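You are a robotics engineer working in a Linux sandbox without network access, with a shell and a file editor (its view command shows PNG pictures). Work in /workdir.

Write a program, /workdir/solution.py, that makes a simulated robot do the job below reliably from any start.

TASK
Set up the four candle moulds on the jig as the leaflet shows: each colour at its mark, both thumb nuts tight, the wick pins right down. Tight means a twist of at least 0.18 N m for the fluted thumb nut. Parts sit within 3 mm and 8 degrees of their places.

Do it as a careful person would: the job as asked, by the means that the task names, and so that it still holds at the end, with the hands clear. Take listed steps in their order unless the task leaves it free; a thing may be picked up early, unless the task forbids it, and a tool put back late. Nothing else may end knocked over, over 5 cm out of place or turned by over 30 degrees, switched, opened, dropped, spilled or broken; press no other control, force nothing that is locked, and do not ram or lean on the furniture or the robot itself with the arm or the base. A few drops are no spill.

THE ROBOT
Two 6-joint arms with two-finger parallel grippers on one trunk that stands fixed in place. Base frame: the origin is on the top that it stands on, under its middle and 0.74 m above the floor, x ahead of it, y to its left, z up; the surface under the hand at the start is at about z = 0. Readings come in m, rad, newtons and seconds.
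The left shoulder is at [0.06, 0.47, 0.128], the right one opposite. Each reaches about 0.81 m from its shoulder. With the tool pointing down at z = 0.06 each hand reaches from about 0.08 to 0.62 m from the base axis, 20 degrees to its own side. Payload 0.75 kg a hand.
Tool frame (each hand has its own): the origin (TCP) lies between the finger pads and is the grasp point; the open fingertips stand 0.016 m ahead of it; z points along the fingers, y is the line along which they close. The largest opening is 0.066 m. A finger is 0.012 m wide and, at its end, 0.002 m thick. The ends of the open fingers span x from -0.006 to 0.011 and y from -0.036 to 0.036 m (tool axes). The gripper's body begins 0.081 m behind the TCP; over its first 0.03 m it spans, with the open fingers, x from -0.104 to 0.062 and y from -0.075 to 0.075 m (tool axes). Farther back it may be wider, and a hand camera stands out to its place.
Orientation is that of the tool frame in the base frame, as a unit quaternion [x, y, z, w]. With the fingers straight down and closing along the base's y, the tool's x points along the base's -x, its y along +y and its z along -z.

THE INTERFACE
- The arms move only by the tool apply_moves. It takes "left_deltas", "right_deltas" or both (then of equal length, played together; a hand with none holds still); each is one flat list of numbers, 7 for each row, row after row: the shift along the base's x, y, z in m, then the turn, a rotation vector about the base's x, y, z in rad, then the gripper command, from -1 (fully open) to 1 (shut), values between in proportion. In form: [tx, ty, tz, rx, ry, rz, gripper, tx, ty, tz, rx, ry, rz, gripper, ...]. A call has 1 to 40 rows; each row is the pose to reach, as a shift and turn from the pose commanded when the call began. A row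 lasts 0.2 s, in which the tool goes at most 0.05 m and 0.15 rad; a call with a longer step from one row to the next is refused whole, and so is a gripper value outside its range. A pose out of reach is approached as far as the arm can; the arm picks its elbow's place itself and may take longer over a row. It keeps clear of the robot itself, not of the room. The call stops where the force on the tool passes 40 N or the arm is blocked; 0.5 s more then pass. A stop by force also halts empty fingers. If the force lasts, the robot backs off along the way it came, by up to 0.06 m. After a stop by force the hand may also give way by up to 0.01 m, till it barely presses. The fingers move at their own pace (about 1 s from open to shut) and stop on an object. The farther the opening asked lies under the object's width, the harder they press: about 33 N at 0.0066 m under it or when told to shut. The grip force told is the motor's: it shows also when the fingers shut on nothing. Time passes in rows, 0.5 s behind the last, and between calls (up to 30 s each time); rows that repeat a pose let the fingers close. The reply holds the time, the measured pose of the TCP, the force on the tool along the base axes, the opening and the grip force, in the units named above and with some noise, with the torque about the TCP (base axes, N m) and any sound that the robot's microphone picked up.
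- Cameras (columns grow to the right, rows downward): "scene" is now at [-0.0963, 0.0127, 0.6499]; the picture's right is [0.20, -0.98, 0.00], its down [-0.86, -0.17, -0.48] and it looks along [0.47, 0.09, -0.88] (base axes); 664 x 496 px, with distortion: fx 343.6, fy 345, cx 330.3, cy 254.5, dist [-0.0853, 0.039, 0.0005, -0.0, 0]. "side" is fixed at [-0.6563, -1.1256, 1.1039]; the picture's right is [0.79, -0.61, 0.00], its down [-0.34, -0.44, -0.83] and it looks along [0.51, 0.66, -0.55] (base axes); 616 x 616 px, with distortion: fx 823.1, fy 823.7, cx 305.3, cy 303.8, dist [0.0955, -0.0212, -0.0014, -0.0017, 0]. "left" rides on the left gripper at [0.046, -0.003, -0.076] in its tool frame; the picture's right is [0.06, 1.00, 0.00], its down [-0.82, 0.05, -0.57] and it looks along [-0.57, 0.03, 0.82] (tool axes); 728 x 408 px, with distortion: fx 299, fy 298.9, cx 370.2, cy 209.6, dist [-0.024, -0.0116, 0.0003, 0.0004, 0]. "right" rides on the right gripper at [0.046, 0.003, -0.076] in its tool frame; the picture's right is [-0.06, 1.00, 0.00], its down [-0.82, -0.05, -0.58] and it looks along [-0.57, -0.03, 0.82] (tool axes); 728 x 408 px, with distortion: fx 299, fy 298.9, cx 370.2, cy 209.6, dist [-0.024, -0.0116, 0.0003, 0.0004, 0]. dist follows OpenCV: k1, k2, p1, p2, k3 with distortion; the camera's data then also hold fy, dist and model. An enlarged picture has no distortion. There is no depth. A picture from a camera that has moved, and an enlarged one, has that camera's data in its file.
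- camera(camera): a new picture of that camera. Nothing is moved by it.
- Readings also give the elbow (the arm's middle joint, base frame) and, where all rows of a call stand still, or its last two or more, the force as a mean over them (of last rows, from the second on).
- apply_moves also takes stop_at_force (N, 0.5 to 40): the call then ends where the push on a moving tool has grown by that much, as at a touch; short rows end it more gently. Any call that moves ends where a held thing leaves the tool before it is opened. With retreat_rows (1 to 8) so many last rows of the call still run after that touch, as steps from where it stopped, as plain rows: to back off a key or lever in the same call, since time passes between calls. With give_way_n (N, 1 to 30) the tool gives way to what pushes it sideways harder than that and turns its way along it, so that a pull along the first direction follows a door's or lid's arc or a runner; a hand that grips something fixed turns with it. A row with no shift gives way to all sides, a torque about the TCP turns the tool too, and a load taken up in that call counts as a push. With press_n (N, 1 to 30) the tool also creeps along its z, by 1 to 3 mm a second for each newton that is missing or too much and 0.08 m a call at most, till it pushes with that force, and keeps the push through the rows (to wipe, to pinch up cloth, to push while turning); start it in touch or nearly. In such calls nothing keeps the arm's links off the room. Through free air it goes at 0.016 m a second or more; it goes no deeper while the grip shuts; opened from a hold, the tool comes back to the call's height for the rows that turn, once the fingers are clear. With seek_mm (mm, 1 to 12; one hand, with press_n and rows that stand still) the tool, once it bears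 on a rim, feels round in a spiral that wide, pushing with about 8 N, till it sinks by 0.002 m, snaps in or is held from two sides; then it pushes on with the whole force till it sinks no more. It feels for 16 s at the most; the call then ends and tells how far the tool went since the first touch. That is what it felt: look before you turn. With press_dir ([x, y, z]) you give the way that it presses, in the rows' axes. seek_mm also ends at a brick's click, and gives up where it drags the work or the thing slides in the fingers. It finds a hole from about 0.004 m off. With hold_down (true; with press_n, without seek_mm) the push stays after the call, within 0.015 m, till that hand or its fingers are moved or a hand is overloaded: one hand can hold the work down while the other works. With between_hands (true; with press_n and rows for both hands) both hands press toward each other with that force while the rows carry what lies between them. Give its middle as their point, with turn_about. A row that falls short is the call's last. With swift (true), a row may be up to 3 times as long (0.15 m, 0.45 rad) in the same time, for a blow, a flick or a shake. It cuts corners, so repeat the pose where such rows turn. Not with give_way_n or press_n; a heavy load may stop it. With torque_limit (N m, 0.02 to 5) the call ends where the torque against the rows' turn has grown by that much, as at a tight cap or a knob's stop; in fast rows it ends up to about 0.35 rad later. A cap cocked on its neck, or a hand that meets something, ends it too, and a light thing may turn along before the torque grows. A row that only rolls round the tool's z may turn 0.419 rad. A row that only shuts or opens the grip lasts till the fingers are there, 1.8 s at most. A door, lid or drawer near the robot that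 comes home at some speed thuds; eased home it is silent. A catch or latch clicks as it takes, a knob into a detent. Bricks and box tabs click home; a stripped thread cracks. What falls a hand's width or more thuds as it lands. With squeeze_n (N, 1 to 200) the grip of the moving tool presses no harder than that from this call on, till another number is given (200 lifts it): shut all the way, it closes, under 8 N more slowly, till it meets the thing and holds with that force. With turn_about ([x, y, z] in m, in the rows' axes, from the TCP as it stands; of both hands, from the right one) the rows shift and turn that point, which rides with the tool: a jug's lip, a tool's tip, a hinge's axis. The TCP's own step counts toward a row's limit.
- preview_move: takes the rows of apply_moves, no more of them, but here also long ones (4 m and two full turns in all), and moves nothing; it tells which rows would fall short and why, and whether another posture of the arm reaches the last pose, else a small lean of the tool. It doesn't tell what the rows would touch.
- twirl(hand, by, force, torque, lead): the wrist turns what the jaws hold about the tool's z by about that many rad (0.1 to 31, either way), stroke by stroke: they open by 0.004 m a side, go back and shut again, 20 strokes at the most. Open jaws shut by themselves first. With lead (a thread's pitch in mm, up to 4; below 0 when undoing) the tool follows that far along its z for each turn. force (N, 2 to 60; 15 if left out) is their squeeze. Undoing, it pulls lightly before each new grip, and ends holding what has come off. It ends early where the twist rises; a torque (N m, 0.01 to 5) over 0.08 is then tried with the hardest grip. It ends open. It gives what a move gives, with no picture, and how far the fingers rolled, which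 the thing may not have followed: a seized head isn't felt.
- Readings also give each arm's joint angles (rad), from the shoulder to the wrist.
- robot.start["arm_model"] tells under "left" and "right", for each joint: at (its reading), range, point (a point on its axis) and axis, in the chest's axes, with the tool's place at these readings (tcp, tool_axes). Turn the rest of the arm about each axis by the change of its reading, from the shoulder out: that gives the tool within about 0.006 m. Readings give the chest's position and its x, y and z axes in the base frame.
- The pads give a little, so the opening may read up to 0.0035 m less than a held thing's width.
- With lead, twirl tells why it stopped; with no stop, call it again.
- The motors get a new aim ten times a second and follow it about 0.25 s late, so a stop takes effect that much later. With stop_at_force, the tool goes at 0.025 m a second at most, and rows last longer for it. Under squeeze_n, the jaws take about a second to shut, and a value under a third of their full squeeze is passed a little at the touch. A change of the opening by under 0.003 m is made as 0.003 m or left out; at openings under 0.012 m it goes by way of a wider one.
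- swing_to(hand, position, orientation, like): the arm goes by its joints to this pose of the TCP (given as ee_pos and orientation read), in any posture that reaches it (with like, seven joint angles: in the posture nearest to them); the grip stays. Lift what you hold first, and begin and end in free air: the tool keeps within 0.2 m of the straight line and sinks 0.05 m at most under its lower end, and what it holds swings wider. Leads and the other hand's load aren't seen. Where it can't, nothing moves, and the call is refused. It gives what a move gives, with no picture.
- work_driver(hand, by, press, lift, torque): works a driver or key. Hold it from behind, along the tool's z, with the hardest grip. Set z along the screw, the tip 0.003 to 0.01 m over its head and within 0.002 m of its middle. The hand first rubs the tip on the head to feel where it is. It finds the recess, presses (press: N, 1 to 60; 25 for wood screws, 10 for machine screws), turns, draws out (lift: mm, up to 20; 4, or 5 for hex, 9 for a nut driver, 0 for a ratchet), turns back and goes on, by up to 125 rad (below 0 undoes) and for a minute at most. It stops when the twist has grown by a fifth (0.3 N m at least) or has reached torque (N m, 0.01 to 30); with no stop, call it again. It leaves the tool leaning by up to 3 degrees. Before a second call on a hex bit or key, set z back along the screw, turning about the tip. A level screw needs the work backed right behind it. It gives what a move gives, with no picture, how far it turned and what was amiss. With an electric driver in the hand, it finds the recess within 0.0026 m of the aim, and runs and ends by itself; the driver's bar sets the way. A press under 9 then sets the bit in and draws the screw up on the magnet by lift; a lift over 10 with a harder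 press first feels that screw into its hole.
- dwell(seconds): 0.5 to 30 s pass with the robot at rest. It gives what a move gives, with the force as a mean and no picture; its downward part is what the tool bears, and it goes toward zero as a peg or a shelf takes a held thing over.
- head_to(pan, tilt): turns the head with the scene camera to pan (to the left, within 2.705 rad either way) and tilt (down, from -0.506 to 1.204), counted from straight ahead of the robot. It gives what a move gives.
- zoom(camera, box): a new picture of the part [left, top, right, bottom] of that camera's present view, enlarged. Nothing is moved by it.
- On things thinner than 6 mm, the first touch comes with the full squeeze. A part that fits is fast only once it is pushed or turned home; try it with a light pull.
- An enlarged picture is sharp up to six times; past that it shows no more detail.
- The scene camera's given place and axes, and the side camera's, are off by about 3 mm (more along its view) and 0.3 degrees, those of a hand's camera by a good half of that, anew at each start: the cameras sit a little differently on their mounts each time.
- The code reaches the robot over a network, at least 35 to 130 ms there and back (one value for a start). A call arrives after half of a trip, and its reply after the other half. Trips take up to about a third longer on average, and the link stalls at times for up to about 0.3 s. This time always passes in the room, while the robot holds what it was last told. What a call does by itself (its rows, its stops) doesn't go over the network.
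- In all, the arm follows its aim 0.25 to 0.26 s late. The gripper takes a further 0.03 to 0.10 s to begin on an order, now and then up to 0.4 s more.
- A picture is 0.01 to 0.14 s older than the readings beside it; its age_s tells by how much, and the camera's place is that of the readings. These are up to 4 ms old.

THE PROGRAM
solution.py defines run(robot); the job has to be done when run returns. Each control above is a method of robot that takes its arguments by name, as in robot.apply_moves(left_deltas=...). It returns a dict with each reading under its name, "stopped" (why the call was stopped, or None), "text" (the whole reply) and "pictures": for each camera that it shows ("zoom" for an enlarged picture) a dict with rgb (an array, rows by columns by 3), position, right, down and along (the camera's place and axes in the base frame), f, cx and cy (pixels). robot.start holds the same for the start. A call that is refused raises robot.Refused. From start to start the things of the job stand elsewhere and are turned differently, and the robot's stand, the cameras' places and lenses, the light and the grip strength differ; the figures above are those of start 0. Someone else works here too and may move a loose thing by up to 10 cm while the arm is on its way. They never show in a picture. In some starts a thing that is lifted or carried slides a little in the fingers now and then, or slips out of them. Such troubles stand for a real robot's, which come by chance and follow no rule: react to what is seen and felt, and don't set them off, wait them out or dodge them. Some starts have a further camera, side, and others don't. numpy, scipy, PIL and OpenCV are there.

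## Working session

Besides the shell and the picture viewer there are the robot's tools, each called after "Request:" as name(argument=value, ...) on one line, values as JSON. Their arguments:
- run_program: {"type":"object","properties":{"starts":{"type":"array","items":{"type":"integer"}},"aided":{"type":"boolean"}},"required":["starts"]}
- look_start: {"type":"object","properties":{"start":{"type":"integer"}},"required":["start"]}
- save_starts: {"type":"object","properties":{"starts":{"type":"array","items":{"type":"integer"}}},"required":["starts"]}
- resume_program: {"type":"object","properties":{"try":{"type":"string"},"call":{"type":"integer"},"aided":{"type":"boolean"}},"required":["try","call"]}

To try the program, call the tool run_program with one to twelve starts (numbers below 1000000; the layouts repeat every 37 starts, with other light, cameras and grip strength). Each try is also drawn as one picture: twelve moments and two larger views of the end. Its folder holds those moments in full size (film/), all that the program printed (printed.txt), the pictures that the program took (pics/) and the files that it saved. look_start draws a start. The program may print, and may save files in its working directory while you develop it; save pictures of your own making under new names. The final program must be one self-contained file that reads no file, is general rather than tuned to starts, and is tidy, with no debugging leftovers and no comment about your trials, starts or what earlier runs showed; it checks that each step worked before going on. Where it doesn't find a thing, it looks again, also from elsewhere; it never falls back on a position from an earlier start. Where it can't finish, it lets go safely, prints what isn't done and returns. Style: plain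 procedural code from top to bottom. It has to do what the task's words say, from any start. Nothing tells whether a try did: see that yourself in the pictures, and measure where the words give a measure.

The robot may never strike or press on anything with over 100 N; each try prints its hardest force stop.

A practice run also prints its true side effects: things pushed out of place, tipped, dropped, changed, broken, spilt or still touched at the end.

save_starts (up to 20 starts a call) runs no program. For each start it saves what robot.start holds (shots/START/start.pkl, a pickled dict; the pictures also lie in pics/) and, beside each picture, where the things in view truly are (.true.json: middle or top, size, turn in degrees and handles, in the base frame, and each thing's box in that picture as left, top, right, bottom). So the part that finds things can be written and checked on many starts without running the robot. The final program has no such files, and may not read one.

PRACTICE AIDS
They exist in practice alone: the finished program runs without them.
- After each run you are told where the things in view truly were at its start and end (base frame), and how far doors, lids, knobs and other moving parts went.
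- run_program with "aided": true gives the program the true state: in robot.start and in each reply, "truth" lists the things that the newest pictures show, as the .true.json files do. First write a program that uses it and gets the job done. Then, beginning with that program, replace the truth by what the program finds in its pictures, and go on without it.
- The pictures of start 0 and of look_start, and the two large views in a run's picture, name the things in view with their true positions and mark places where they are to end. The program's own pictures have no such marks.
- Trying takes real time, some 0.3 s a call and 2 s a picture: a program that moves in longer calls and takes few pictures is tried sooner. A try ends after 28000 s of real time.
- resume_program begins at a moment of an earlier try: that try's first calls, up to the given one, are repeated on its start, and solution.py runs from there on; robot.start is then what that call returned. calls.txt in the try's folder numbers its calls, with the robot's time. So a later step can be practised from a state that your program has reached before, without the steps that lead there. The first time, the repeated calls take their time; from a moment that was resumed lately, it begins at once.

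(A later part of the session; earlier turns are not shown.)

```bash
cd /workdir; sed -n 1,300p src/j_steps.py
```

```text
# ---------------------------------------------------------------- taking a part

SQUEEZE = {"seal": 25, "tube": 20, "cap": 20, "bar": 30, "nut": 30, "pin": 20}
HELD_DOUBT = np.r_[2.5 * MM, 0.8 * MM, 2.5 * MM, 2.5 * DEG, 4 * DEG, 2.5 * DEG]
SLIDES = [(0, 0, 0), (0, 4, 0), (0, -4, 0), (0, 0, 8), (0, 0, -8), (4, 0, 0), (-4, 0, 0), (0, 8, 0), (0, 13, 0), (8, 0, 0), (-8, 0, 0)]
SLIDES += [(0, z, sign * pitch) for pitch in (16, 26, 36, 48, 60) for sign in (1, -1) for z in (0, 6)]
SHAFT_RADIUS, SHAFT_END = 1.95 * MM, 2.5 * MM


def learn_arm(hand):
    """Shows the jig to the hand's camera from several sides, to learn how far the arm's readings are off."""
    side, views, fingers, fits = 1 if hand == "left" else -1, [], False, 0
    x, y = cell["jig"][:2, 3]
    arms[hand]["opening"] = FULL_OPEN
    for heading, out in ((-90, 0.1), (-20, 0.1), (-180, 0.13), (-135, 0.06), (-60, 0.16), (90, 0.0)):
        if fits < 3:
            travel(hand, make_pose([x, side * np.clip(side * y + out, 0.03, 0.4), 0.19], attitude(side * heading * DEG)), 0.19)
            views.append(snap(hand))
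            fingers = fingers or find_fingers(hand, views)
            fits += take_bearings(hand, views[-1], fixed_bodies(), loose_bodies()) > 0.55
    arms[hand]["knows jig"] = fits > 1
    if fits < 2:
        raise Trouble(f"the {hand} hand's camera does not find the jig")


def take_turn(hand):
    """Gets the other hand out of the way and this one ready."""
    park(HANDS[hand == "left"])
    if not arms[hand]["knows jig"]:
        learn_arm(hand)


def measure(hand, view, part, guess, doubt, least):
    """Fits a part in the hand camera's picture, beginning from a guess; tells whether the least share of its edges fitted.

    What the part's doubt cannot account for is taken as the arm's error.
    """
    tool, middle = tool_pose(hand), middle_of(*body_of(part))
    M = about(tool[:3, 3] - middle)
    prior = arm_doubt(hand) + M @ np.diag(np.square(doubt)) @ M.T
    view["pose"] = tool @ arms[hand]["eye"]
    others, guess = near(all_bodies(part), middle, 0.1) + [hand_body(hand)], like(part, guess, part["pose"])
    motion, share, cov = fit_edges([view], [(part["model"], guess)], prior, others, tool[:3, 3], (8, 6, 4, 3, 2, 2),
                                   part["pose"] @ inverse(guess))
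    if share > least:
        learn_pose(hand, motion @ guess @ inverse(part["pose"]), prior, cov)
        view["pose"] = tool_pose(hand) @ arms[hand]["eye"]
        part["pose"] = tool_pose(hand) @ inverse(tool) @ motion @ guess
    return share > least


def look_at(hand, part, radius):
    """Measures anew a part that is about to be taken; it may have moved by up to the radius."""
    view, middle, pose = snap(hand), middle_of(*body_of(part)), part["pose"]
    rests = lowest_of(part, pose) - floor_at(middle) < 1.5 * MM
    level = lean_of(pose) < 1.5 * DEG and (rests or part["kind"] == "pin")
    lean = (0.2 if level else 3) * DEG
    doubt, guesses = [3 * MM, 3 * MM, (0.3 if level or rests else 1.5) * MM, lean, lean, 4 * DEG], [pose]
    if radius:
        stances = [make_pose([0, 0, 0], rot_z(yaw)) @ pose for yaw in np.array([0, 9, -9] if period_of(part) or not level else [0]) * DEG]
        found = spot_part(view, part, stances, middle, radius, near(all_bodies(part), middle, 0.1) + [hand_body(hand)],
                          loose=(4 * MM, 1.5 * DEG + lean), count=4)
        guesses = [fit for score, fit in found if score > 0.2 and length(middle_of(part["model"], fit) - middle) < radius][:2] + guesses
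    least = 0.45 if part["kind"] in ("nut", "pin") else 0.6 if radius and level else 0.5
    if not any(measure(hand, view, part, guess, doubt, least) for guess in guesses):
        part["mishaps"] += 1
        lose(part)
        raise Trouble(f"the {part['name']} is not where it was")


def come_down(hand, goal, side, height, hop=10 * MM):
    """Glides down to a pose, and again from a little above until the tool is near enough; tells how far off it has stayed."""
    for attempt in range(4):
        if attempt:
            glide(hand, shifted(goal, -hop * goal[:3, 2]))
        glide(hand, goal, 6 * MM)
        off = gap(goal, tool_pose(hand))
        if length(off[:2]) < side and abs(off[2]) < height:
            break
    return length(off[:3])


def backed(tool, distance):
    return shifted(tool, -distance * tool[:3, 2])


def take(hand, part, grip):
    """Looks at a part from above and from close by, closes the fingers on it, and lifts it clear.

    Tells whether it did: a part that is found to have moved needs another plan first.
    """
    arm, points = arms[hand], obstacles(but=part)
    part["pose"], hold = grip["pose"], inverse(grip["pose"]) @ grip["tool"]
    local = carry(inverse(hold), part["model"]["points"])
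    depth = np.clip(TIP - local[np.abs(local[:, 0]) < 32 * MM, 2].min(), 5 * MM, 45 * MM)
    for back in np.arange(0.04, 0.15, 0.02) + depth:
        hover = backed(grip["tool"], back)
        if clearance(hover, grip["opening"], points) > 15 * MM or margin_of(joints_for(hand, hover)) < 0.05:
            break
    arm["opening"] = grip["opening"]
    travel(hand, hover, OVER_ALL + TIP)
    look_at(hand, part, 25 * MM)
    moved = gap(part["pose"] @ hold, grip["tool"])
    if length(moved[:3]) > 7 * MM or length(moved[3:]) > 12 * DEG:
        return False
    glide(hand, backed(part["pose"] @ hold, depth + 6 * MM), 0.012)
    look_at(hand, part, 0)
    part["mishaps"] += 1
    if come_down(hand, off_the_floor(part["pose"] @ hold, grip["width"]), 1.8 * MM, 1.2 * MM) < 5 * MM:
        set_fingers(hand, 0, squeeze_n=SQUEEZE[part["kind"]])
    if arm["opening"] or not width_of(part) - 5 * MM < arm["width"] < grip["width"] + 2.5 * MM:
        set_fingers(hand, max(grip["opening"], arm["width"] + 4 * MM))
        glide(hand, backed(tool_pose(hand), back), 0.012, free=False)
        raise Trouble(f"the fingers have not closed on the {part['name']}")
    rise = rise_at(part, part["pose"])
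    arm["holds"], arm["grip"], part["mishaps"] = part, centred(part, inverse(tool_pose(hand)) @ part["pose"], arm["width"]), 2
    lose(part)
    lift(hand, rise)
    check_held(hand, snap(hand))
    return True


def centred(part, grip, width):
    """A part's pose in the tool frame once the pads, at this width, have pushed it into their middle and laid themselves on it."""
    up, across = grip[:3, 2] * [1, 0, 1] / length(grip[[0, 2], 2]), np.array([0, 1.0, 0])
    square = make_pose([0, 0, 0], np.c_[across, np.cross(up, across), up])
    spin, on_flats = yaw_of(inverse(square) @ grip), SIDES.get(part["colour"]) and width < width_of(part) + 1 * MM
    square, pinch = spun(square, spin - wrap(spin, period_of(part) if on_flats else 15 * DEG)), [0, 0, PINCH_Z[part["kind"]] * MM]
    x, y, z = carry(grip, pinch)
    return shifted(square, [x, np.sign(y) * offset_of(part), z] - carry(square, pinch))


def fit_held(hand, view, others):
    """Fits the held part after each of the slides that it may have made, until one fits well; tells whether it was made out."""
    arm, part, best = arms[hand], arms[hand]["holds"], (-np.inf, 0, None)
    pinch = carry(arm["grip"], [0, 0, PINCH_Z[part["kind"]] * MM]) * [1, 0, 1]
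    for x, z, pitch in SLIDES:
        guess = nudged(arm["grip"], np.array([x * MM, 0, z * MM, 0, pitch * DEG, 0]), pinch)
        motion, share, _ = fit_edges([view], [(part["model"], guess)], HELD_DOUBT, others, pinch, (12, 8, 6, 4, 3, 2, 2))
        score = evidence(view, (part["model"], motion @ guess), others) * (1 - abs(pitch) / 150)
        best = max(best, (score, share, motion @ guess), key=lambda fit: (fit[1] > 0.5, fit[0]))
        if best[1] > 0.7:
            break
    if best[1] > 0.5:
        arm["grip"] = best[2]
    return best[1] > 0.5


def shaft_match(view, head, ends, others):
    """How well a hand camera's picture shows a shaft that runs from a pin's head to each of these places, and ends there.

    The shaft runs up or down the picture, so it is followed row by row: edges along it count for it, edges across against.
    """
    eye, f = view["pose"][:3, 3], view["f"][0]
    sigma = max(0.8, f / 900)
    energy, rows = edge_energy(view, sigma, True), np.arange(0, len(view["rgb"]), 1.5 * sigma)
    a, b = project(view, head), project(view, ends)
    near_scale, far_scale = (f / carry(inverse(view["pose"]), p)[..., 2:] for p in (head, ends))
    share = np.clip((rows - a[1]) / (b[:, 1:] - a[1] + 1e-6), 0, 1)
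    scale = (1 - share) * near_scale + share * far_scale
    points = head + (share * far_scale / scale)[..., None] * (ends - head)[:, None]
    shows = (share < 1) & (share * np.abs(b[:, 1:] - a[1]) > 12 * MM * near_scale)
    shows[shows] = unhidden(eye, points[shows], others)
    middle, half = project(view, points), SHAFT_RADIUS * scale[..., None] * [1, 0]
    left, inner, right = (sample(energy[..., 0], middle + side * half) for side in (-1, 0, 1))
    flanks = (np.sqrt(np.maximum(left, 0) * np.maximum(right, 0)) - 0.3 + 4 * np.minimum(inner, 0)) * shows
    arc = np.arange(-60, 61, 30) * DEG
    normals = np.c_[np.sin(arc), np.cos(arc)] * np.sign(b[:, 1] - a[1])[:, None, None]
    rim = (sample(energy, b[:, None] + 0.92 * SHAFT_RADIUS * far_scale[..., None] * normals) * doubled(normals)).sum(-1)
    end_shows = in_frame(view, b) & (np.abs(b[:, 1] - a[1]) > 10 * MM * near_scale) & unhidden(eye, ends, others)
    return flanks.sum(1) * 270 * sigma / f + 8 * (np.maximum(rim, 0).mean(1) - 0.3) * end_shows


def follow_shaft(hand, view, others, axis, step, inertia):
    """Swings the held pin about its head, from an axis that it had, to where the picture shows its shaft; tells how well it does."""
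    grip = arms[hand]["grip"]
    head, long = carry(grip, [0, 0, PINCH_Z["pin"] * MM]), PINCH_Z["pin"] * MM - SHAFT_END
    pitch, aside = (x.ravel() for x in np.meshgrid(np.arange(-70, 71) * step, np.arange(-2.4 * DEG, 2.41 * DEG, min(step, 0.6 * DEG))))
    axes = np.c_[np.sin(np.arctan2(axis[0], axis[2]) + pitch), aside, np.cos(np.arctan2(axis[0], axis[2]) + pitch)]
    axes /= length(axes)[:, None]
    match, change = shaft_match(view, head, head - long * axes, others), length(axes - axis)
    index = (match - inertia * ramp(change, 0, 2 * DEG) - 6 * change).argmax()
    across = np.cross(axes[index], grip[:3, 0]) / length(np.cross(axes[index], grip[:3, 0]))
    arms[hand]["grip"] = make_pose(head - PINCH_Z["pin"] * MM * axes[index], np.c_[np.cross(across, axes[index]), across, axes[index]])
    return match[index]


def find_point(hand, view, others, axis):
    """Measures how the held pin leans, from enlarged pictures of its point; tells whether that was seen."""
    arm, match = arms[hand], 0
    follow_shaft(hand, view, others, axis, 1.4 * DEG, 15)
    for _ in range(3 if held_pose(hand)[2, 3] > (MOUTH_Z["pin"] - 20) * MM or not floor_at(held_pose(hand)[:3, 3]) else 0):
        point = arm["grip"][:3, 3]
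        match = follow_shaft(hand, close_up(hand, view, point, 28 * MM), others[:1], arm["grip"][:3, 2], 0.2 * DEG, 1.5)
        if length(arm["grip"][:3, 3] - point) < 12 * MM:
            break
    return match > 1.5


def check_held(hand, view):
    """Measures how the part sits in the fingers; tells whether it could be made out."""
    arm, part, tool = arms[hand], arms[hand]["holds"], tool_pose(hand)
    part["last seen"] = tool[:3, 3]
    if arm["width"] < max(width_of(part) - 6 * MM, 3.5 * MM):
        arm["holds"] = None
        raise Trouble(f"the {part['name']} has slipped out of the fingers")
    view, others, axis = dict(view, pose=arm["eye"]), [hand_body(hand, np.eye(4))], arm["grip"][:3, 2]
    if held_pose(hand)[2, 3] < STUD_TOP * MM:
        others += [(model, inverse(tool) @ pose) for model, pose in near(fixed_bodies(), held_pose(hand)[:3, 3], 0.01)]
    seen = fit_held(hand, view, others)
    return find_point(hand, view, others, axis) if part["kind"] == "pin" else seen


def held_pose(hand):
    return tool_pose(hand) @ arms[hand]["grip"]


# ---------------------------------------------------------------- putting a part down

DODGES = np.array([(0, 0), (0, 0), (0, 0), (0, 0), (1, 0), (-1, 0), (0, 1), (0, -1), (0.8, 0.8), (-0.8, -0.8), (0.8, -0.8), (-0.8, 0.8)]) * 0.8 * MM


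def look_ahead(hand):
    """One picture for both the held part and the jig; tells whether the part could be made out."""
    view = snap(hand)
    seen = check_held(hand, view)
    held = arms[hand]["holds"]["model"], held_pose(hand)
    take_bearings(hand, view, fixed_bodies(), near(loose_bodies(), held[1][:3, 3], 0.15) + [held])
    return seen


def plan_put(hand, pose, points, bound=HOPELESS):
    """The best way to bring the held part to a pose, as it sits in the fingers now."""
    arm = arms[hand]
    return dict(best_grip(hand, arm["holds"], pose, inverse(arm["grip"]), arm["width"] + 1 * MM, points, bound), grip=arm["grip"])


def tool_for(hand, plan, offset):
    """The tool pose that has the held part at an offset from where the plan puts it."""
    grip = arms[hand]["grip"]
    return shifted(like(arms[hand]["holds"], plan["pose"], plan["tool"] @ grip), offset) @ inverse(grip)


def has_turned(hand, plan):
    """Whether the held part has turned in the fingers since a plan was made."""
    return arms[hand]["grip"][:3, 2] @ plan["grip"][:3, 2] < np.cos(8 * DEG)


def bring_over(hand, pose, height):
    """Carries the held part over everything to a height above a pose, and returns the plan for going on down."""
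    part = arms[hand]["holds"]
    for _ in range(4):
        plan = plan_put(hand, pose, obstacles())
        if "tool" not in plan:
            break
        goal, local = tool_for(hand, plan, [0, 0, height]), carry(arms[hand]["grip"], part["model"]["points"])
        level = OVER_ALL + 5 * MM + max(TIP, *(-(local @ tool[2, :3]).min() for tool in (tool_pose(hand), goal)))
        travel(hand, raised(goal, level), level)
        look_ahead(hand)
        if not has_turned(hand, plan):
            goal = tool_for(hand, plan, [0, 0, height])
            drive(hand, along_line(hand, raised(goal, tool_pose(hand)[2, 3] - 0.01), goal, arms[hand]["q"][5]))
            return plan
    raise Trouble(f"the {part['name']} cannot be put down as it sits in the fingers")


def let_go(hand, opening):
    """Takes the push off, opens the fingers and lifts them clear of the part."""
    arm, part = arms[hand], arms[hand]["holds"]
    part["pose"], arm["holds"] = held_pose(hand), None
    set_fingers(hand, opening)
    lift(hand, max(carry(part["pose"], part["model"]["points"])[:, 2].max() - carry(tool_pose(hand), [0, 0, TIP])[2], 0) + 12 * MM)


def put_on_table(hand, stopover):
    """Lowers the held part onto a bare place of the table and lets it go."""
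    part = arms[hand]["holds"]
    plan = bring_over(hand, stopover["pose"], 0.02)
    check_held(hand, snap(hand))
    glide(hand, tool_for(hand, plan, [0, 0, -3 * MM]), 4 * MM, free=False)
    let_go(hand, plan["opening"])
    stood = stands(part["pose"]) and part["pose"][2, 3] < 4 * MM
    part["pose"] = make_pose(part["pose"][:3, 3] * [1, 1, 0], rot_z(yaw_of(part["pose"]))) if stood else None
    part["stopovers"], part["mishaps"] = part["stopovers"] + 1, 0 if stood else 2


def set_aside(hand):
    """Puts what the hand holds on the table, as upright as it can."""
    part, points, best = arms[hand]["holds"], obstacles(), (HOPELESS, None)
    check_held(hand, snap(hand))
    for middle in (None, tool_pose(hand)[:3, 3]):
        for stopover in standing_stopovers(part, points, middle) + leaning_stopovers(part, points, middle):
            price = stopover["price"] + 4 * (middle is not None)
            best = min(best, (price + plan_put(hand, stopover["pose"], points, best[0] - price)["cost"], stopover), key=lambda way: way[0])
    if best[1] is None:
        raise Trouble(f"there is no place to put the {part['name']} down")
    put_on_table(hand, best[1])


def enter(hand, kind, plan, mouth):
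```

```bash
cd /workdir; sed -n 300,600p src/j_steps.py
```

```text
def enter(hand, kind, plan, mouth):
    """Aims from close above, and brings the held part down into the mouth of its place; tells whether it went in.

    A seal goes only as far as the finger inside it lets it. A nut that lands on its stud's rim turns in the fingers.
    """
    glide(hand, tool_for(hand, plan, mouth + [0, 0, 9 * MM]), 6 * MM)
    if not look_ahead(hand):
        raise Trouble(f"the {kind} cannot be made out in the fingers")
    if has_turned(hand, plan):
        return False
    come_down(hand, tool_for(hand, plan, mouth + [0, 0, 3.5 * MM]), (0.7 if kind == "nut" else 1.4) * MM, 2 * MM, 6 * MM)
    finger_room = fingertips(tool_for(hand, plan, [0, 0, 0]), arms[hand]["width"])[:, 2].min() - plan["pose"][2, 3]
    depth = {"seal": max(3 * MM, finger_room + 0.6 * MM), "nut": 7 * MM}.get(kind, 9 * MM)
    glide(hand, tool_for(hand, plan, mouth - [0, 0, depth]), 3 * MM, free=False)
    if kind == "nut":
        look_ahead(hand)
    sunk = MOUTH_Z[kind] * MM - held_pose(hand)[2, 3]
    if kind == "seal":
        return sunk > 0.8 * MM and length((held_pose(hand) - plan["pose"])[:2, 3]) < 1.8 * MM
    return sunk > 3 * MM and not has_turned(hand, plan)


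def push_home(hand, kind, plan):
    """Pushes the held part down to its seat, or a nut to the start of its thread; tells whether it has got there.

    A pin that is all but home can be pressed down afterwards, and a nut that is well on its stud drops the rest of the way.
    """
    glide(hand, tool_for(hand, plan, [0, 0, NUT_START - 3 * MM if kind == "nut" else -6 * MM]), 5 * MM, free=False)
    look_ahead(hand)
    return held_pose(hand)[2, 3] - plan["pose"][2, 3] < {"pin": 12, "nut": 14}.get(kind, 2.5) * MM


def put_on_jig(hand, place):
    """Brings the held part over its place and down into it; where it lands on the rim, it is lifted and aimed again."""
    kind, plan = place["kind"], None
    rise = (MOUTH_Z[kind] - SEAT_Z[kind]) * MM
    for dodge in DODGES:
        if kind != "pin" and abs(arms[hand]["grip"][2, 2]) < np.cos(42 * DEG):
            raise Trouble(f"the {kind} has turned too far in the fingers")
        if plan is None or has_turned(hand, plan):
            plan = bring_over(hand, place["pose"], rise + 18 * MM)
        elif enter(hand, kind, plan, np.r_[dodge, rise]) and (kind == "seal" or push_home(hand, kind, plan)):
            let_go(hand, 14 * MM if kind == "seal" else plan["opening"])
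            return
        else:
            lift(hand, max((MOUTH_Z[kind] + 18) * MM - lowest_of(arms[hand]["holds"], held_pose(hand)), 3 * MM))
        look_ahead(hand)
    raise Trouble(f"the {place['name']} does not go in")


# ---------------------------------------------------------------- pressing seals and pins, tightening nuts

NUT_START = 7.7 * MM
NUT_OPENING = 41 * MM
WOUND_BACK, WOUND_ON = -2.6, 2.8
TIGHT, TIGHT_ENOUGH = 0.30, 0.26


def hover_over(hand, part, point, opening, headings):
    """Takes the fingertips over a point at a part; returns the hand, the tool pose that has them on it, and a picture from there."""
    points, now, best = around(obstacles(but=part), part["pose"]), tool_pose(hand), (TOO_COSTLY, None, None)
    for other, tilt, heading in itertools.product(HANDS, np.array(TILTS) * DEG, headings):
        R = attitude(heading, tilt)
        low = make_pose(point + [0, 0, 6.5 * MM * abs(np.sin(tilt))] - R @ [2 * MM, 0, TIP], R)
        turn = length(gap(low, now)[3:])
        cost = strain(other, low, 28 * MM) + 5 * (other != hand) + 0.5 * turn + (turn > 12 * DEG)
        if cost < best[0]:
            best = min(best, (cost + crowding(low, opening - 10 * MM, points)[0], other, low), key=lambda way: way[0])
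    _, other, low = best
    if other is None:
        raise Trouble(f"no hand reaches the {part['name']}")
    take_turn(other)
    arms[other]["opening"], over = opening, shifted(low, [0, 0, 28 * MM])
    if other == hand and length(gap(over, now)[3:]) < 12 * DEG and length(gap(over, now)[:2]) < 0.035:
        glide(other, over)
    else:
        travel(other, over, OVER_ALL + TIP)
    view = snap(other)
    take_bearings(other, view, fixed_bodies(), [body_of(part)])
    return other, low, view


def push_down(hand, low, beyond):
    """Goes down by steps toward somewhat beyond a pose, as long as the tool follows, and up again; tells whether it got to the pose."""
    for height in (16 * MM, 10 * MM, 5 * MM, 0, -beyond):
        glide(hand, shifted(low, [0, 0, height]), 4 * MM, free=False)
        short = tool_pose(hand)[2, 3] - low[2, 3]
        if short > height + 4.5 * MM:
            break
    glide(hand, shifted(low, [0, 0, 28 * MM]), 8 * MM, free=False)
    return short < 1.8 * MM


def high_side(hand, view, part):
    """The highest point of a seal that sticks askew on its spigot; nothing if it does not."""
    others, best = fixed_bodies() + [hand_body(hand)], (0, part["pose"])
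    for rise, lean in ((0, 0), (6, 0), (16, 0), (6, 10), (11, 15), (15, 8)):
        for way in np.arange(0, 360 if lean else 1, 60) * DEG:
            guess = nudged(part["pose"], np.r_[0, 0, rise * MM, lean * DEG * rot_z(way)[:, 0]])
            pose = fit_edges([view], [(part["model"], guess)], [1.5 * MM, 1.5 * MM, 4 * MM, 6 * DEG, 6 * DEG, 2 * DEG], others,
                             reaches=(6, 4, 3, 2, 2))[0] @ guess
            best = max(best, (evidence(view, (part["model"], pose), others), pose), key=lambda fit: fit[0])
    points = carry(best[1], part["model"]["points"])
    askew = lean_of(best[1]) > 9 * DEG and points[:, 2].max() > (SPIGOT_TOP + 2) * MM
    return points[points[:, 2] > points[:, 2].max() - 1 * MM].mean(0) if askew else None


def press_seal(hand, part, place):
    """Pushes a seal down with the fingertips astride its spigot, after righting it if it sticks askew. Returns the hand that did."""
    part["pose"] = seat_in(place, part)
    middle, yaw = place["pose"][:3, 3], yaw_of(part["pose"])
    for attempt in range(6):
        hand, low, view = hover_over(hand, part, middle + [0, 0, HEIGHT["seal"] * MM], 2 * (BORE[part["colour"]] + 2.2) * MM,
                                     yaw + 90 * DEG + np.arange(0, 6.28, period_of(part) or 15 * DEG))
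        high = None if attempt % 2 else high_side(hand, view, part)
        if high is not None:
            point = high[:2] - 1.5 * MM * (high - middle)[:2] / length((high - middle)[:2])
            hand, low, _ = hover_over(hand, part, np.r_[point, (SPIGOT_TOP + 1) * MM], 3 * MM,
                                      heading_of(low) + np.arange(0, 360, 30) * DEG)
            push_down(hand, low, 1.5 * MM)
        elif push_down(hand, low, 5 * MM):
            return hand
    raise Trouble(f"the {place['name']} does not go down")


def press_pin(hand, part, place):
    """Pushes a pin right down by its head. Returns the hand that did."""
    hand, low, _ = hover_over(hand, part, carry(place["pose"], [0, 0, HEIGHT["pin"] * MM]), 3 * MM, np.arange(0, 360, 30) * DEG)
    push_down(hand, low, 6 * MM)
    arms[hand]["opening"] = 30 * MM
    lift(hand, 5 * MM)
    return hand


def on_stud(place, z, heading):
    """The upright tool pose for a nut that has its foot at the height z."""
    return make_pose([*place["pose"][:2, 3], z + 4 * MM + TIP], attitude(heading))


def heading_of(tool):
    return np.arctan2(-tool[1, 0], -tool[0, 0])


def roll_to(hand, angle, step, **options):
    """Turns the wrist's last joint alone, by about step a row."""
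    arm = arms[hand]
    while abs(angle - arm["command"][5]) > 1e-6:
        turn = np.clip(angle - arm["command"][5], -2.75, 2.75)
        send(hand, [arm["command"] + np.eye(6)[5] * turn], step, **options)


def find_nut(hand, part, place):
    """Measures how high a nut is on its stud, and how it is turned."""
    view, best = snap(hand), (0.5, None)
    take_bearings(hand, view, fixed_bodies(), [body_of(part)])
    for rise in (0, -2 * MM, 2 * MM, -4 * MM, 5 * MM):
        for yaw in (0, 10 * DEG, 20 * DEG) if best[0] < 0.75 else ():
            guess = make_pose([*place["pose"][:2, 3], part["pose"][2, 3] + rise], rot_z(yaw))
            motion, share, _ = fit_edges([view], [(part["model"], guess)], [0.5 * MM, 0.5 * MM, 3 * MM, DEG, DEG, 8 * DEG],
                                         [hand_body(hand)], middle_of(part["model"], guess), (4, 3, 2, 2))
            best = max(best, (share, motion @ guess), key=lambda fit: fit[0])
    if best[1] is None:
        raise Trouble(f"the {place['name']} is not on its stud")
    part["pose"] = best[1]
    return best[1][2, 3] - place["pose"][2, 3]


def spin_nut(hand, step):
    """One stroke with a light grip; tells whether the nut resisted."""
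    set_fingers(hand, 0, squeeze_n=15)
    drive(hand, [joints_for(hand, shifted(tool_pose(hand), [0, 0, -1.2 * MM]), arms[hand]["q"][5])], free=False)
    try:
        roll_to(hand, WOUND_ON, step, torque_limit=0.1)
    except Trouble:
        return True
    return False


def tighten_nut(hand):
    """Turns on in small steps with the hardest grip, until the nut is tight or the fingers slip.

    Tells the greatest twist, as the mean of three steps, that the nut has borne.
    """
    arm, twists, borne = arms[hand], [0.0, 0.0], 0.0
    set_fingers(hand, 0, squeeze_n=200)
    width = arm["width"]
    while len(twists) < 28 and borne < TIGHT and arm["width"] > width - 1.2 * MM:
        send(hand, [arm["command"] + np.eye(6)[5] * (0.025 if twists[-1] < 0.18 else 0.014)] * 3)
        twists.append(arm["twist"])
        borne = max(borne, np.mean(twists[-3:]))
    return borne


def screw_down(part, place):
    """Runs a nut down its stud stroke by stroke, and tightens it. Returns the hand that did."""
    z = max(part["pose"][2, 3], place["pose"][2, 3])
    hand = min(HANDS, key=lambda hand: length((place["pose"][:3, 3] - SHOULDER[hand])[:2]))
    arm, tries, lows, resisted = arms[hand], 0, 0, False
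    take_turn(hand)
    outward = np.arctan2(*(place["pose"][:3, 3] - SHOULDER[hand])[1::-1])
    arm["opening"], over = NUT_OPENING, on_stud(place, z + 25 * MM, outward - WOUND_BACK)
    travel(hand, over, OVER_ALL + TIP)
    for _ in range(24):
        height = find_nut(hand, part, place)
        heading = heading_of(tool_pose(hand)) + arm["q"][5] - WOUND_BACK
        heading += wrap(yaw_of(part["pose"]) - heading, 30 * DEG)
        come_down(hand, on_stud(place, part["pose"][2, 3], heading), 1.5 * MM, 1.5 * MM, 5 * MM)
        lows = lows + 1 if height < 1 * MM else 0
        if (resisted and height < 3.2 * MM) or lows > 2:
            twist, lows = tighten_nut(hand), 0
            resisted, done = twist > 0.15, twist >= (TIGHT if tries < 2 else TIGHT_ENOUGH)
            tries += resisted
        else:
            resisted, done = spin_nut(hand, 0.13 if height < 2.2 * MM else 0.4), False
        set_fingers(hand, NUT_OPENING)
        if done or not arm["in step"]:
            glide(hand, on_stud(place, part["pose"][2, 3] + 25 * MM, heading_of(tool_pose(hand))), 8 * MM, free=False)
        if done:
            return hand
        if not arm["in step"]:
            regain_command(hand)
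        roll_to(hand, WOUND_BACK, 0.4)
    raise Trouble(f"the {place['name']} does not get tight")


def seat_in(place, part):
    """The pose that a part has in a place, turned as nearly as it can be like the part now."""
    if part["kind"] == "nut":
        return spun(place["pose"], yaw_of(inverse(place["pose"]) @ part["pose"]))
    return like(part, place["pose"], part["pose"])


def sits(hand, part, place):
    """Looks whether a part that was let go sits in its place."""
    if part["kind"] == "nut":
        return abs(find_nut(hand, part, place)) < 3.6 * MM
    view, seat = snap(hand), seat_in(place, part)
    part["pose"] = seat
    take_bearings(hand, view, fixed_bodies(), near(loose_bodies(), seat[:3, 3], 0.15))
    fits = measure(hand, view, part, seat, [1 * MM, 1 * MM, 2 * MM, 2 * DEG, 2 * DEG, 2 * DEG], 0.45 if part["kind"] == "pin" else 0.62)
    off, part["pose"] = gap(part["pose"], seat), seat
    return fits and length(off[:2]) < 2.5 * MM and abs(off[2]) < (2.6 if part["kind"] == "pin" else 3.6) * MM and length(off[3:]) < 6 * DEG


def count_as_seated(part, place):
    part["pose"] = seat_in(place, part)
    part["seat"], place["part"], part["mishaps"] = place, part, 0


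def settle(hand, part, place):
    """Does what is left for a part that is on its place, and checks that it sits there."""
    if part["kind"] == "seal":
        hand = press_seal(hand, part, place)
    elif part["kind"] == "nut":
        hand = screw_down(part, place)
    elif part["kind"] == "pin" and part["pose"][2, 3] - place["pose"][2, 3] > 2.5 * MM:
        hand = press_pin(hand, part, place)
    if not sits(hand, part, place):
        raise Trouble(f"the {place['name']} does not sit in its place")
    count_as_seated(part, place)


def carry_out(move):
    """Makes a move; where it fails, its grip is avoided from then on."""
    hand, part, target = move["hand"], move["part"], move["to"]
    take_turn(hand)
    try:
        if not take(hand, part, move["take"]):
            return
        if "kind" in target:
            put_on_jig(hand, target)
            settle(hand, part, target)
        else:
            put_on_table(hand, target)
    except Trouble:
        failed_grips.append((hand, move["take"]["tool"]))
        raise
```

```bash
cd /workdir/dev; cat tr.sh lg.sh; bash tr.sh 025_start120 | tail -60
```

```text
#!/bin/bash
# tr.sh run [from to]: moves, hunts and troubles only
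./lg.sh $1 ${2:-0} ${3:-9999} ${4:-140} | grep -E '=====|TROUBLE|RESULT|fit_anyhow|NO PLAN|Trace|Error' | grep -v injected
#!/bin/bash
# lg.sh run from to [width]
grep -v -e relax -e ' travel ' -e PRINT /workdir/runs/$1/out.txt | sed 's/  */ /g; s/ left / L /; s/ right / R /; s/\[ /[/g; s/take_bearings/bear/; s/check_held/held/; s/set_fingers/fing/' | awk -v a=$2 -v b=$3 '$1>=a && $1<=b' | sed -E 's/(-?[0-9]+\.[0-9])[0-9]/\1/g2' | cut -c1-${4:-150}
 18 13 ===== pink seal -> pink seal R 1.79 tilt 8.0 cant 0.0 head -45.0 20.0 at [492.7 -256.0 0. ] to [282.0 26.7 16. ]
 71 103 fit_anyhow pink seal 0.83 point [465.0 -260.2 5. ] [462.6 -259.9 6.7] lean 1.5 low 2.0
 71 103 ===== pink seal -> pink seal R 1.62 tilt 8.0 cant 0.0 head 30.1 20.0 at [462.6 -259.9 0. ] to [282.0 26.7 16. ]
101 144 ===== teal seal -> teal seal R 0.41 tilt -0.0 cant 0.0 head 105.7 20.0 at [227.0 -410.2 0. ] to [282.0 -63.2 16. ]
138 187 ===== purple seal -> table L 5.31 tilt -0.0 cant 0.0 head -77.8 20.0 at [136.0 200.4 0. ] to [190. 0. 0.]
171 246 ===== purple seal -> purple seal R 0.25 tilt -0.0 cant 0.0 head 45.1 20.0 at [188.9 -0.7 0. ] to [281.9 -229.2 16. ]
216 296 ===== yellow seal -> yellow seal L 6.03 tilt 24.0 cant 0.0 head -171.7 20.0 at [176.3 321.0 0. ] to [281.9 -139.2 16. ]
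291 376 ===== pink tube -> pink tube L 0.62 tilt 8.0 cant 0.0 head -60.0 56.5 at [386.3 37.1 0. ] to [282.0 26.7 24. ]
321 410 ===== teal tube -> teal tube L 2.58 tilt 16.0 cant 0.0 head -24.0 50.6 at [371.4 127.7 0. ] to [282.0 -63.2 24. ]
349 439 ===== yellow tube -> yellow tube R 0.68 tilt -8.0 cant 0.0 head -96.0 54.6 at [379.6 -44.6 0. ] to [281.9 -139.2 24. ]
378 481 ===== purple tube -> purple tube R 0.13 tilt -0.0 cant 0.0 head 65.5 55.6 at [122.0 26.5 0. ] to [281.9 -229.2 24. ]
415 514 ===== pink cap -> pink cap L 1.28 tilt 8.0 cant 0.0 head -90.0 59.7 at [135.9 -87.9 0. ] to [282.0 26.7 87. ]
441 548 ===== teal cap -> teal cap L 3.52 tilt -16.0 cant 0.0 head -56.6 53.8 at [384.8 269.8 0. ] to [282.0 -63.2 87. ]
468 580 ===== yellow cap -> yellow cap R 0.64 tilt -0.0 cant 0.0 head 40.8 57.8 at [158.5 -180.7 0. ] to [281.9 -139.2 87. ]
495 613 ===== purple cap -> purple cap R 0.61 tilt -0.0 cant 0.0 head 50.6 58.8 at [176.4 -261.6 0. ] to [281.9 -229.2 87. ]
530 642 ===== bar -> L bar R 0.93 tilt 8.0 cant 0.0 head -88.8 32.0 at [438.7 -132.3 0. ] to [282.0 -18.2 101. ]
581 708 fit_anyhow bar 0.83 point [439.0 -106.2 5. ] [438.1 -133.6 4.9] lean 170.6 low -1.8
581 708 ===== bar -> L bar R 1.75 tilt -7.7 cant 9.3 head -87.1 32.0 at [438.9 -133.6 1.7] to [282.0 -18.2 101. ]
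609 774 ===== bar -> R bar right 1.95 tilt -0.0 cant 0.0 head 83.4 32.0 at [388.6 -152.9 0. ] to [281.9 -184.2 101. ]
646 812 ===== nut -> L nut R 0.55 tilt 8.0 cant 0.0 head 57.9 40.8 at [484.8 -154.0 0. ] to [282.0 -18.2 111. ]
795 998 ===== nut -> R nut right 0.10 tilt -0.0 cant 0.0 head 23.4 40.8 at [291.7 -354.9 0. ] to [281.9 -184.2 111. ]
828 1041 fit_anyhow nut 0.00 point [281.9 -184.2 131. ] [263.4 -195.1 148.6] lean 30.8 low 137.2
849 1066 fit_anyhow nut 0.95 point [46.6 348.4 11. ] [47.8 346.4 17.4] lean 89.3 low 2.1
849 1066 ===== nut -> table L 36.99 tilt 22.0 cant 13.3 head 43.6 40.8 at [42.6 340.4 15.2] to [119.5 -40.4 8.8]
866 1103 TROUBLE Trouble('the fingers have not closed on the nut')
900 1132 fit_anyhow nut 0.94 point [46.6 348.4 11. ] [47.9 346.3 17.6] lean 90.2 low 2.3
900 1132 ===== nut -> table L 41.73 tilt -5.6 cant -12.8 head -132.3 40.8 at [42.8 340.3 15.3] to [119.5 49.5 8.8]
905 1149 TROUBLE Trouble('the L arm does not get to where it is sent')
920 1160 ===== nut -> table L 43.98 tilt -28.9 cant -12.8 head -138.2 40.8 at [42.8 340.3 15.3] to [120.4 50.4 13.2]
930 1184 TROUBLE Trouble('the L arm was stopped: it does not follow')
964 1216 fit_anyhow nut 0.94 point [46.6 348.4 11. ] [48.1 346.7 17.9] lean 89.2 low 2.6
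964 1216 ===== nut -> table L 50.77 tilt -6.5 cant -13.2 head -132.4 40.8 at [43. 340.8 17.8] to [119.5 49.5 8.8]
969 1233 TROUBLE Trouble('the L arm does not get to where it is sent')
984 1245 ===== nut -> table L 51.01 tilt 6.5 cant 13.2 head 47.5 40.8 at [43. 340.8 17.8] to [119.5 40.4 8.8]
989 1262 TROUBLE Trouble('the L arm does not get to where it is sent')
1004 1272 ===== nut -> table L 52.03 tilt 45.1 cant 13.2 head 35.4 40.8 at [43. 340.8 17.8] to [120.4 -39.5 13.2]
1020 1300 TROUBLE Trouble('the fingers have not closed on the nut')
1055 1330 fit_anyhow nut 0.93 point [46.6 348.4 11. ] [48.3 347.0 18.3] lean 89.5 low 3.0
1055 1330 ===== nut -> table L 54.88 tilt -29.0 cant 16.7 head -121.6 35.8 at [43.1 341.1 18.3] to [120.4 50.4 13.2]
1065 1351 TROUBLE Trouble('the L arm was stopped: it does not follow')
1099 1381 fit_anyhow nut 0.91 point [46.6 348.4 11. ] [48.4 347.0 18.9] lean 89.5 low 3.6
1099 1381 ===== nut -> table L 55.52 tilt -29.5 cant -13.3 head -138.8 40.8 at [43.1 341.0 18.8] to [120.4 50.4 13.2]
1114 1411 TROUBLE Trouble('the fingers have not closed on the nut')
1148 1443 fit_anyhow nut 0.93 point [46.6 348.4 11. ] [48.3 347.0 18.6] lean 89.5 low 3.3
1148 1443 ===== nut -> table L 62.38 tilt -6.2 cant -13.3 head -132.6 40.8 at [43.1 341.0 18.6] to [119.5 49.5 8.8]
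1153 1459 TROUBLE Trouble('the L arm does not get to where it is sent')
1168 1471 ===== nut -> table L 62.61 tilt 6.2 cant 13.3 head 47.3 40.8 at [43.1 341.0 18.6] to [119.5 40.4 8.8]
1173 1486 TROUBLE Trouble('the L arm does not get to where it is sent')
1188 1496 ===== nut -> table L 63.42 tilt 44.8 cant 13.3 head 35.1 40.8 at [43.1 341.0 18.6] to [120.4 -39.5 13.2]
1204 1523 TROUBLE Trouble('the fingers have not closed on the nut')
1238 1554 fit_anyhow nut 0.76 point [46.6 348.4 11. ] [48.5 347.5 18.7] lean 89.4 low 3.4
```

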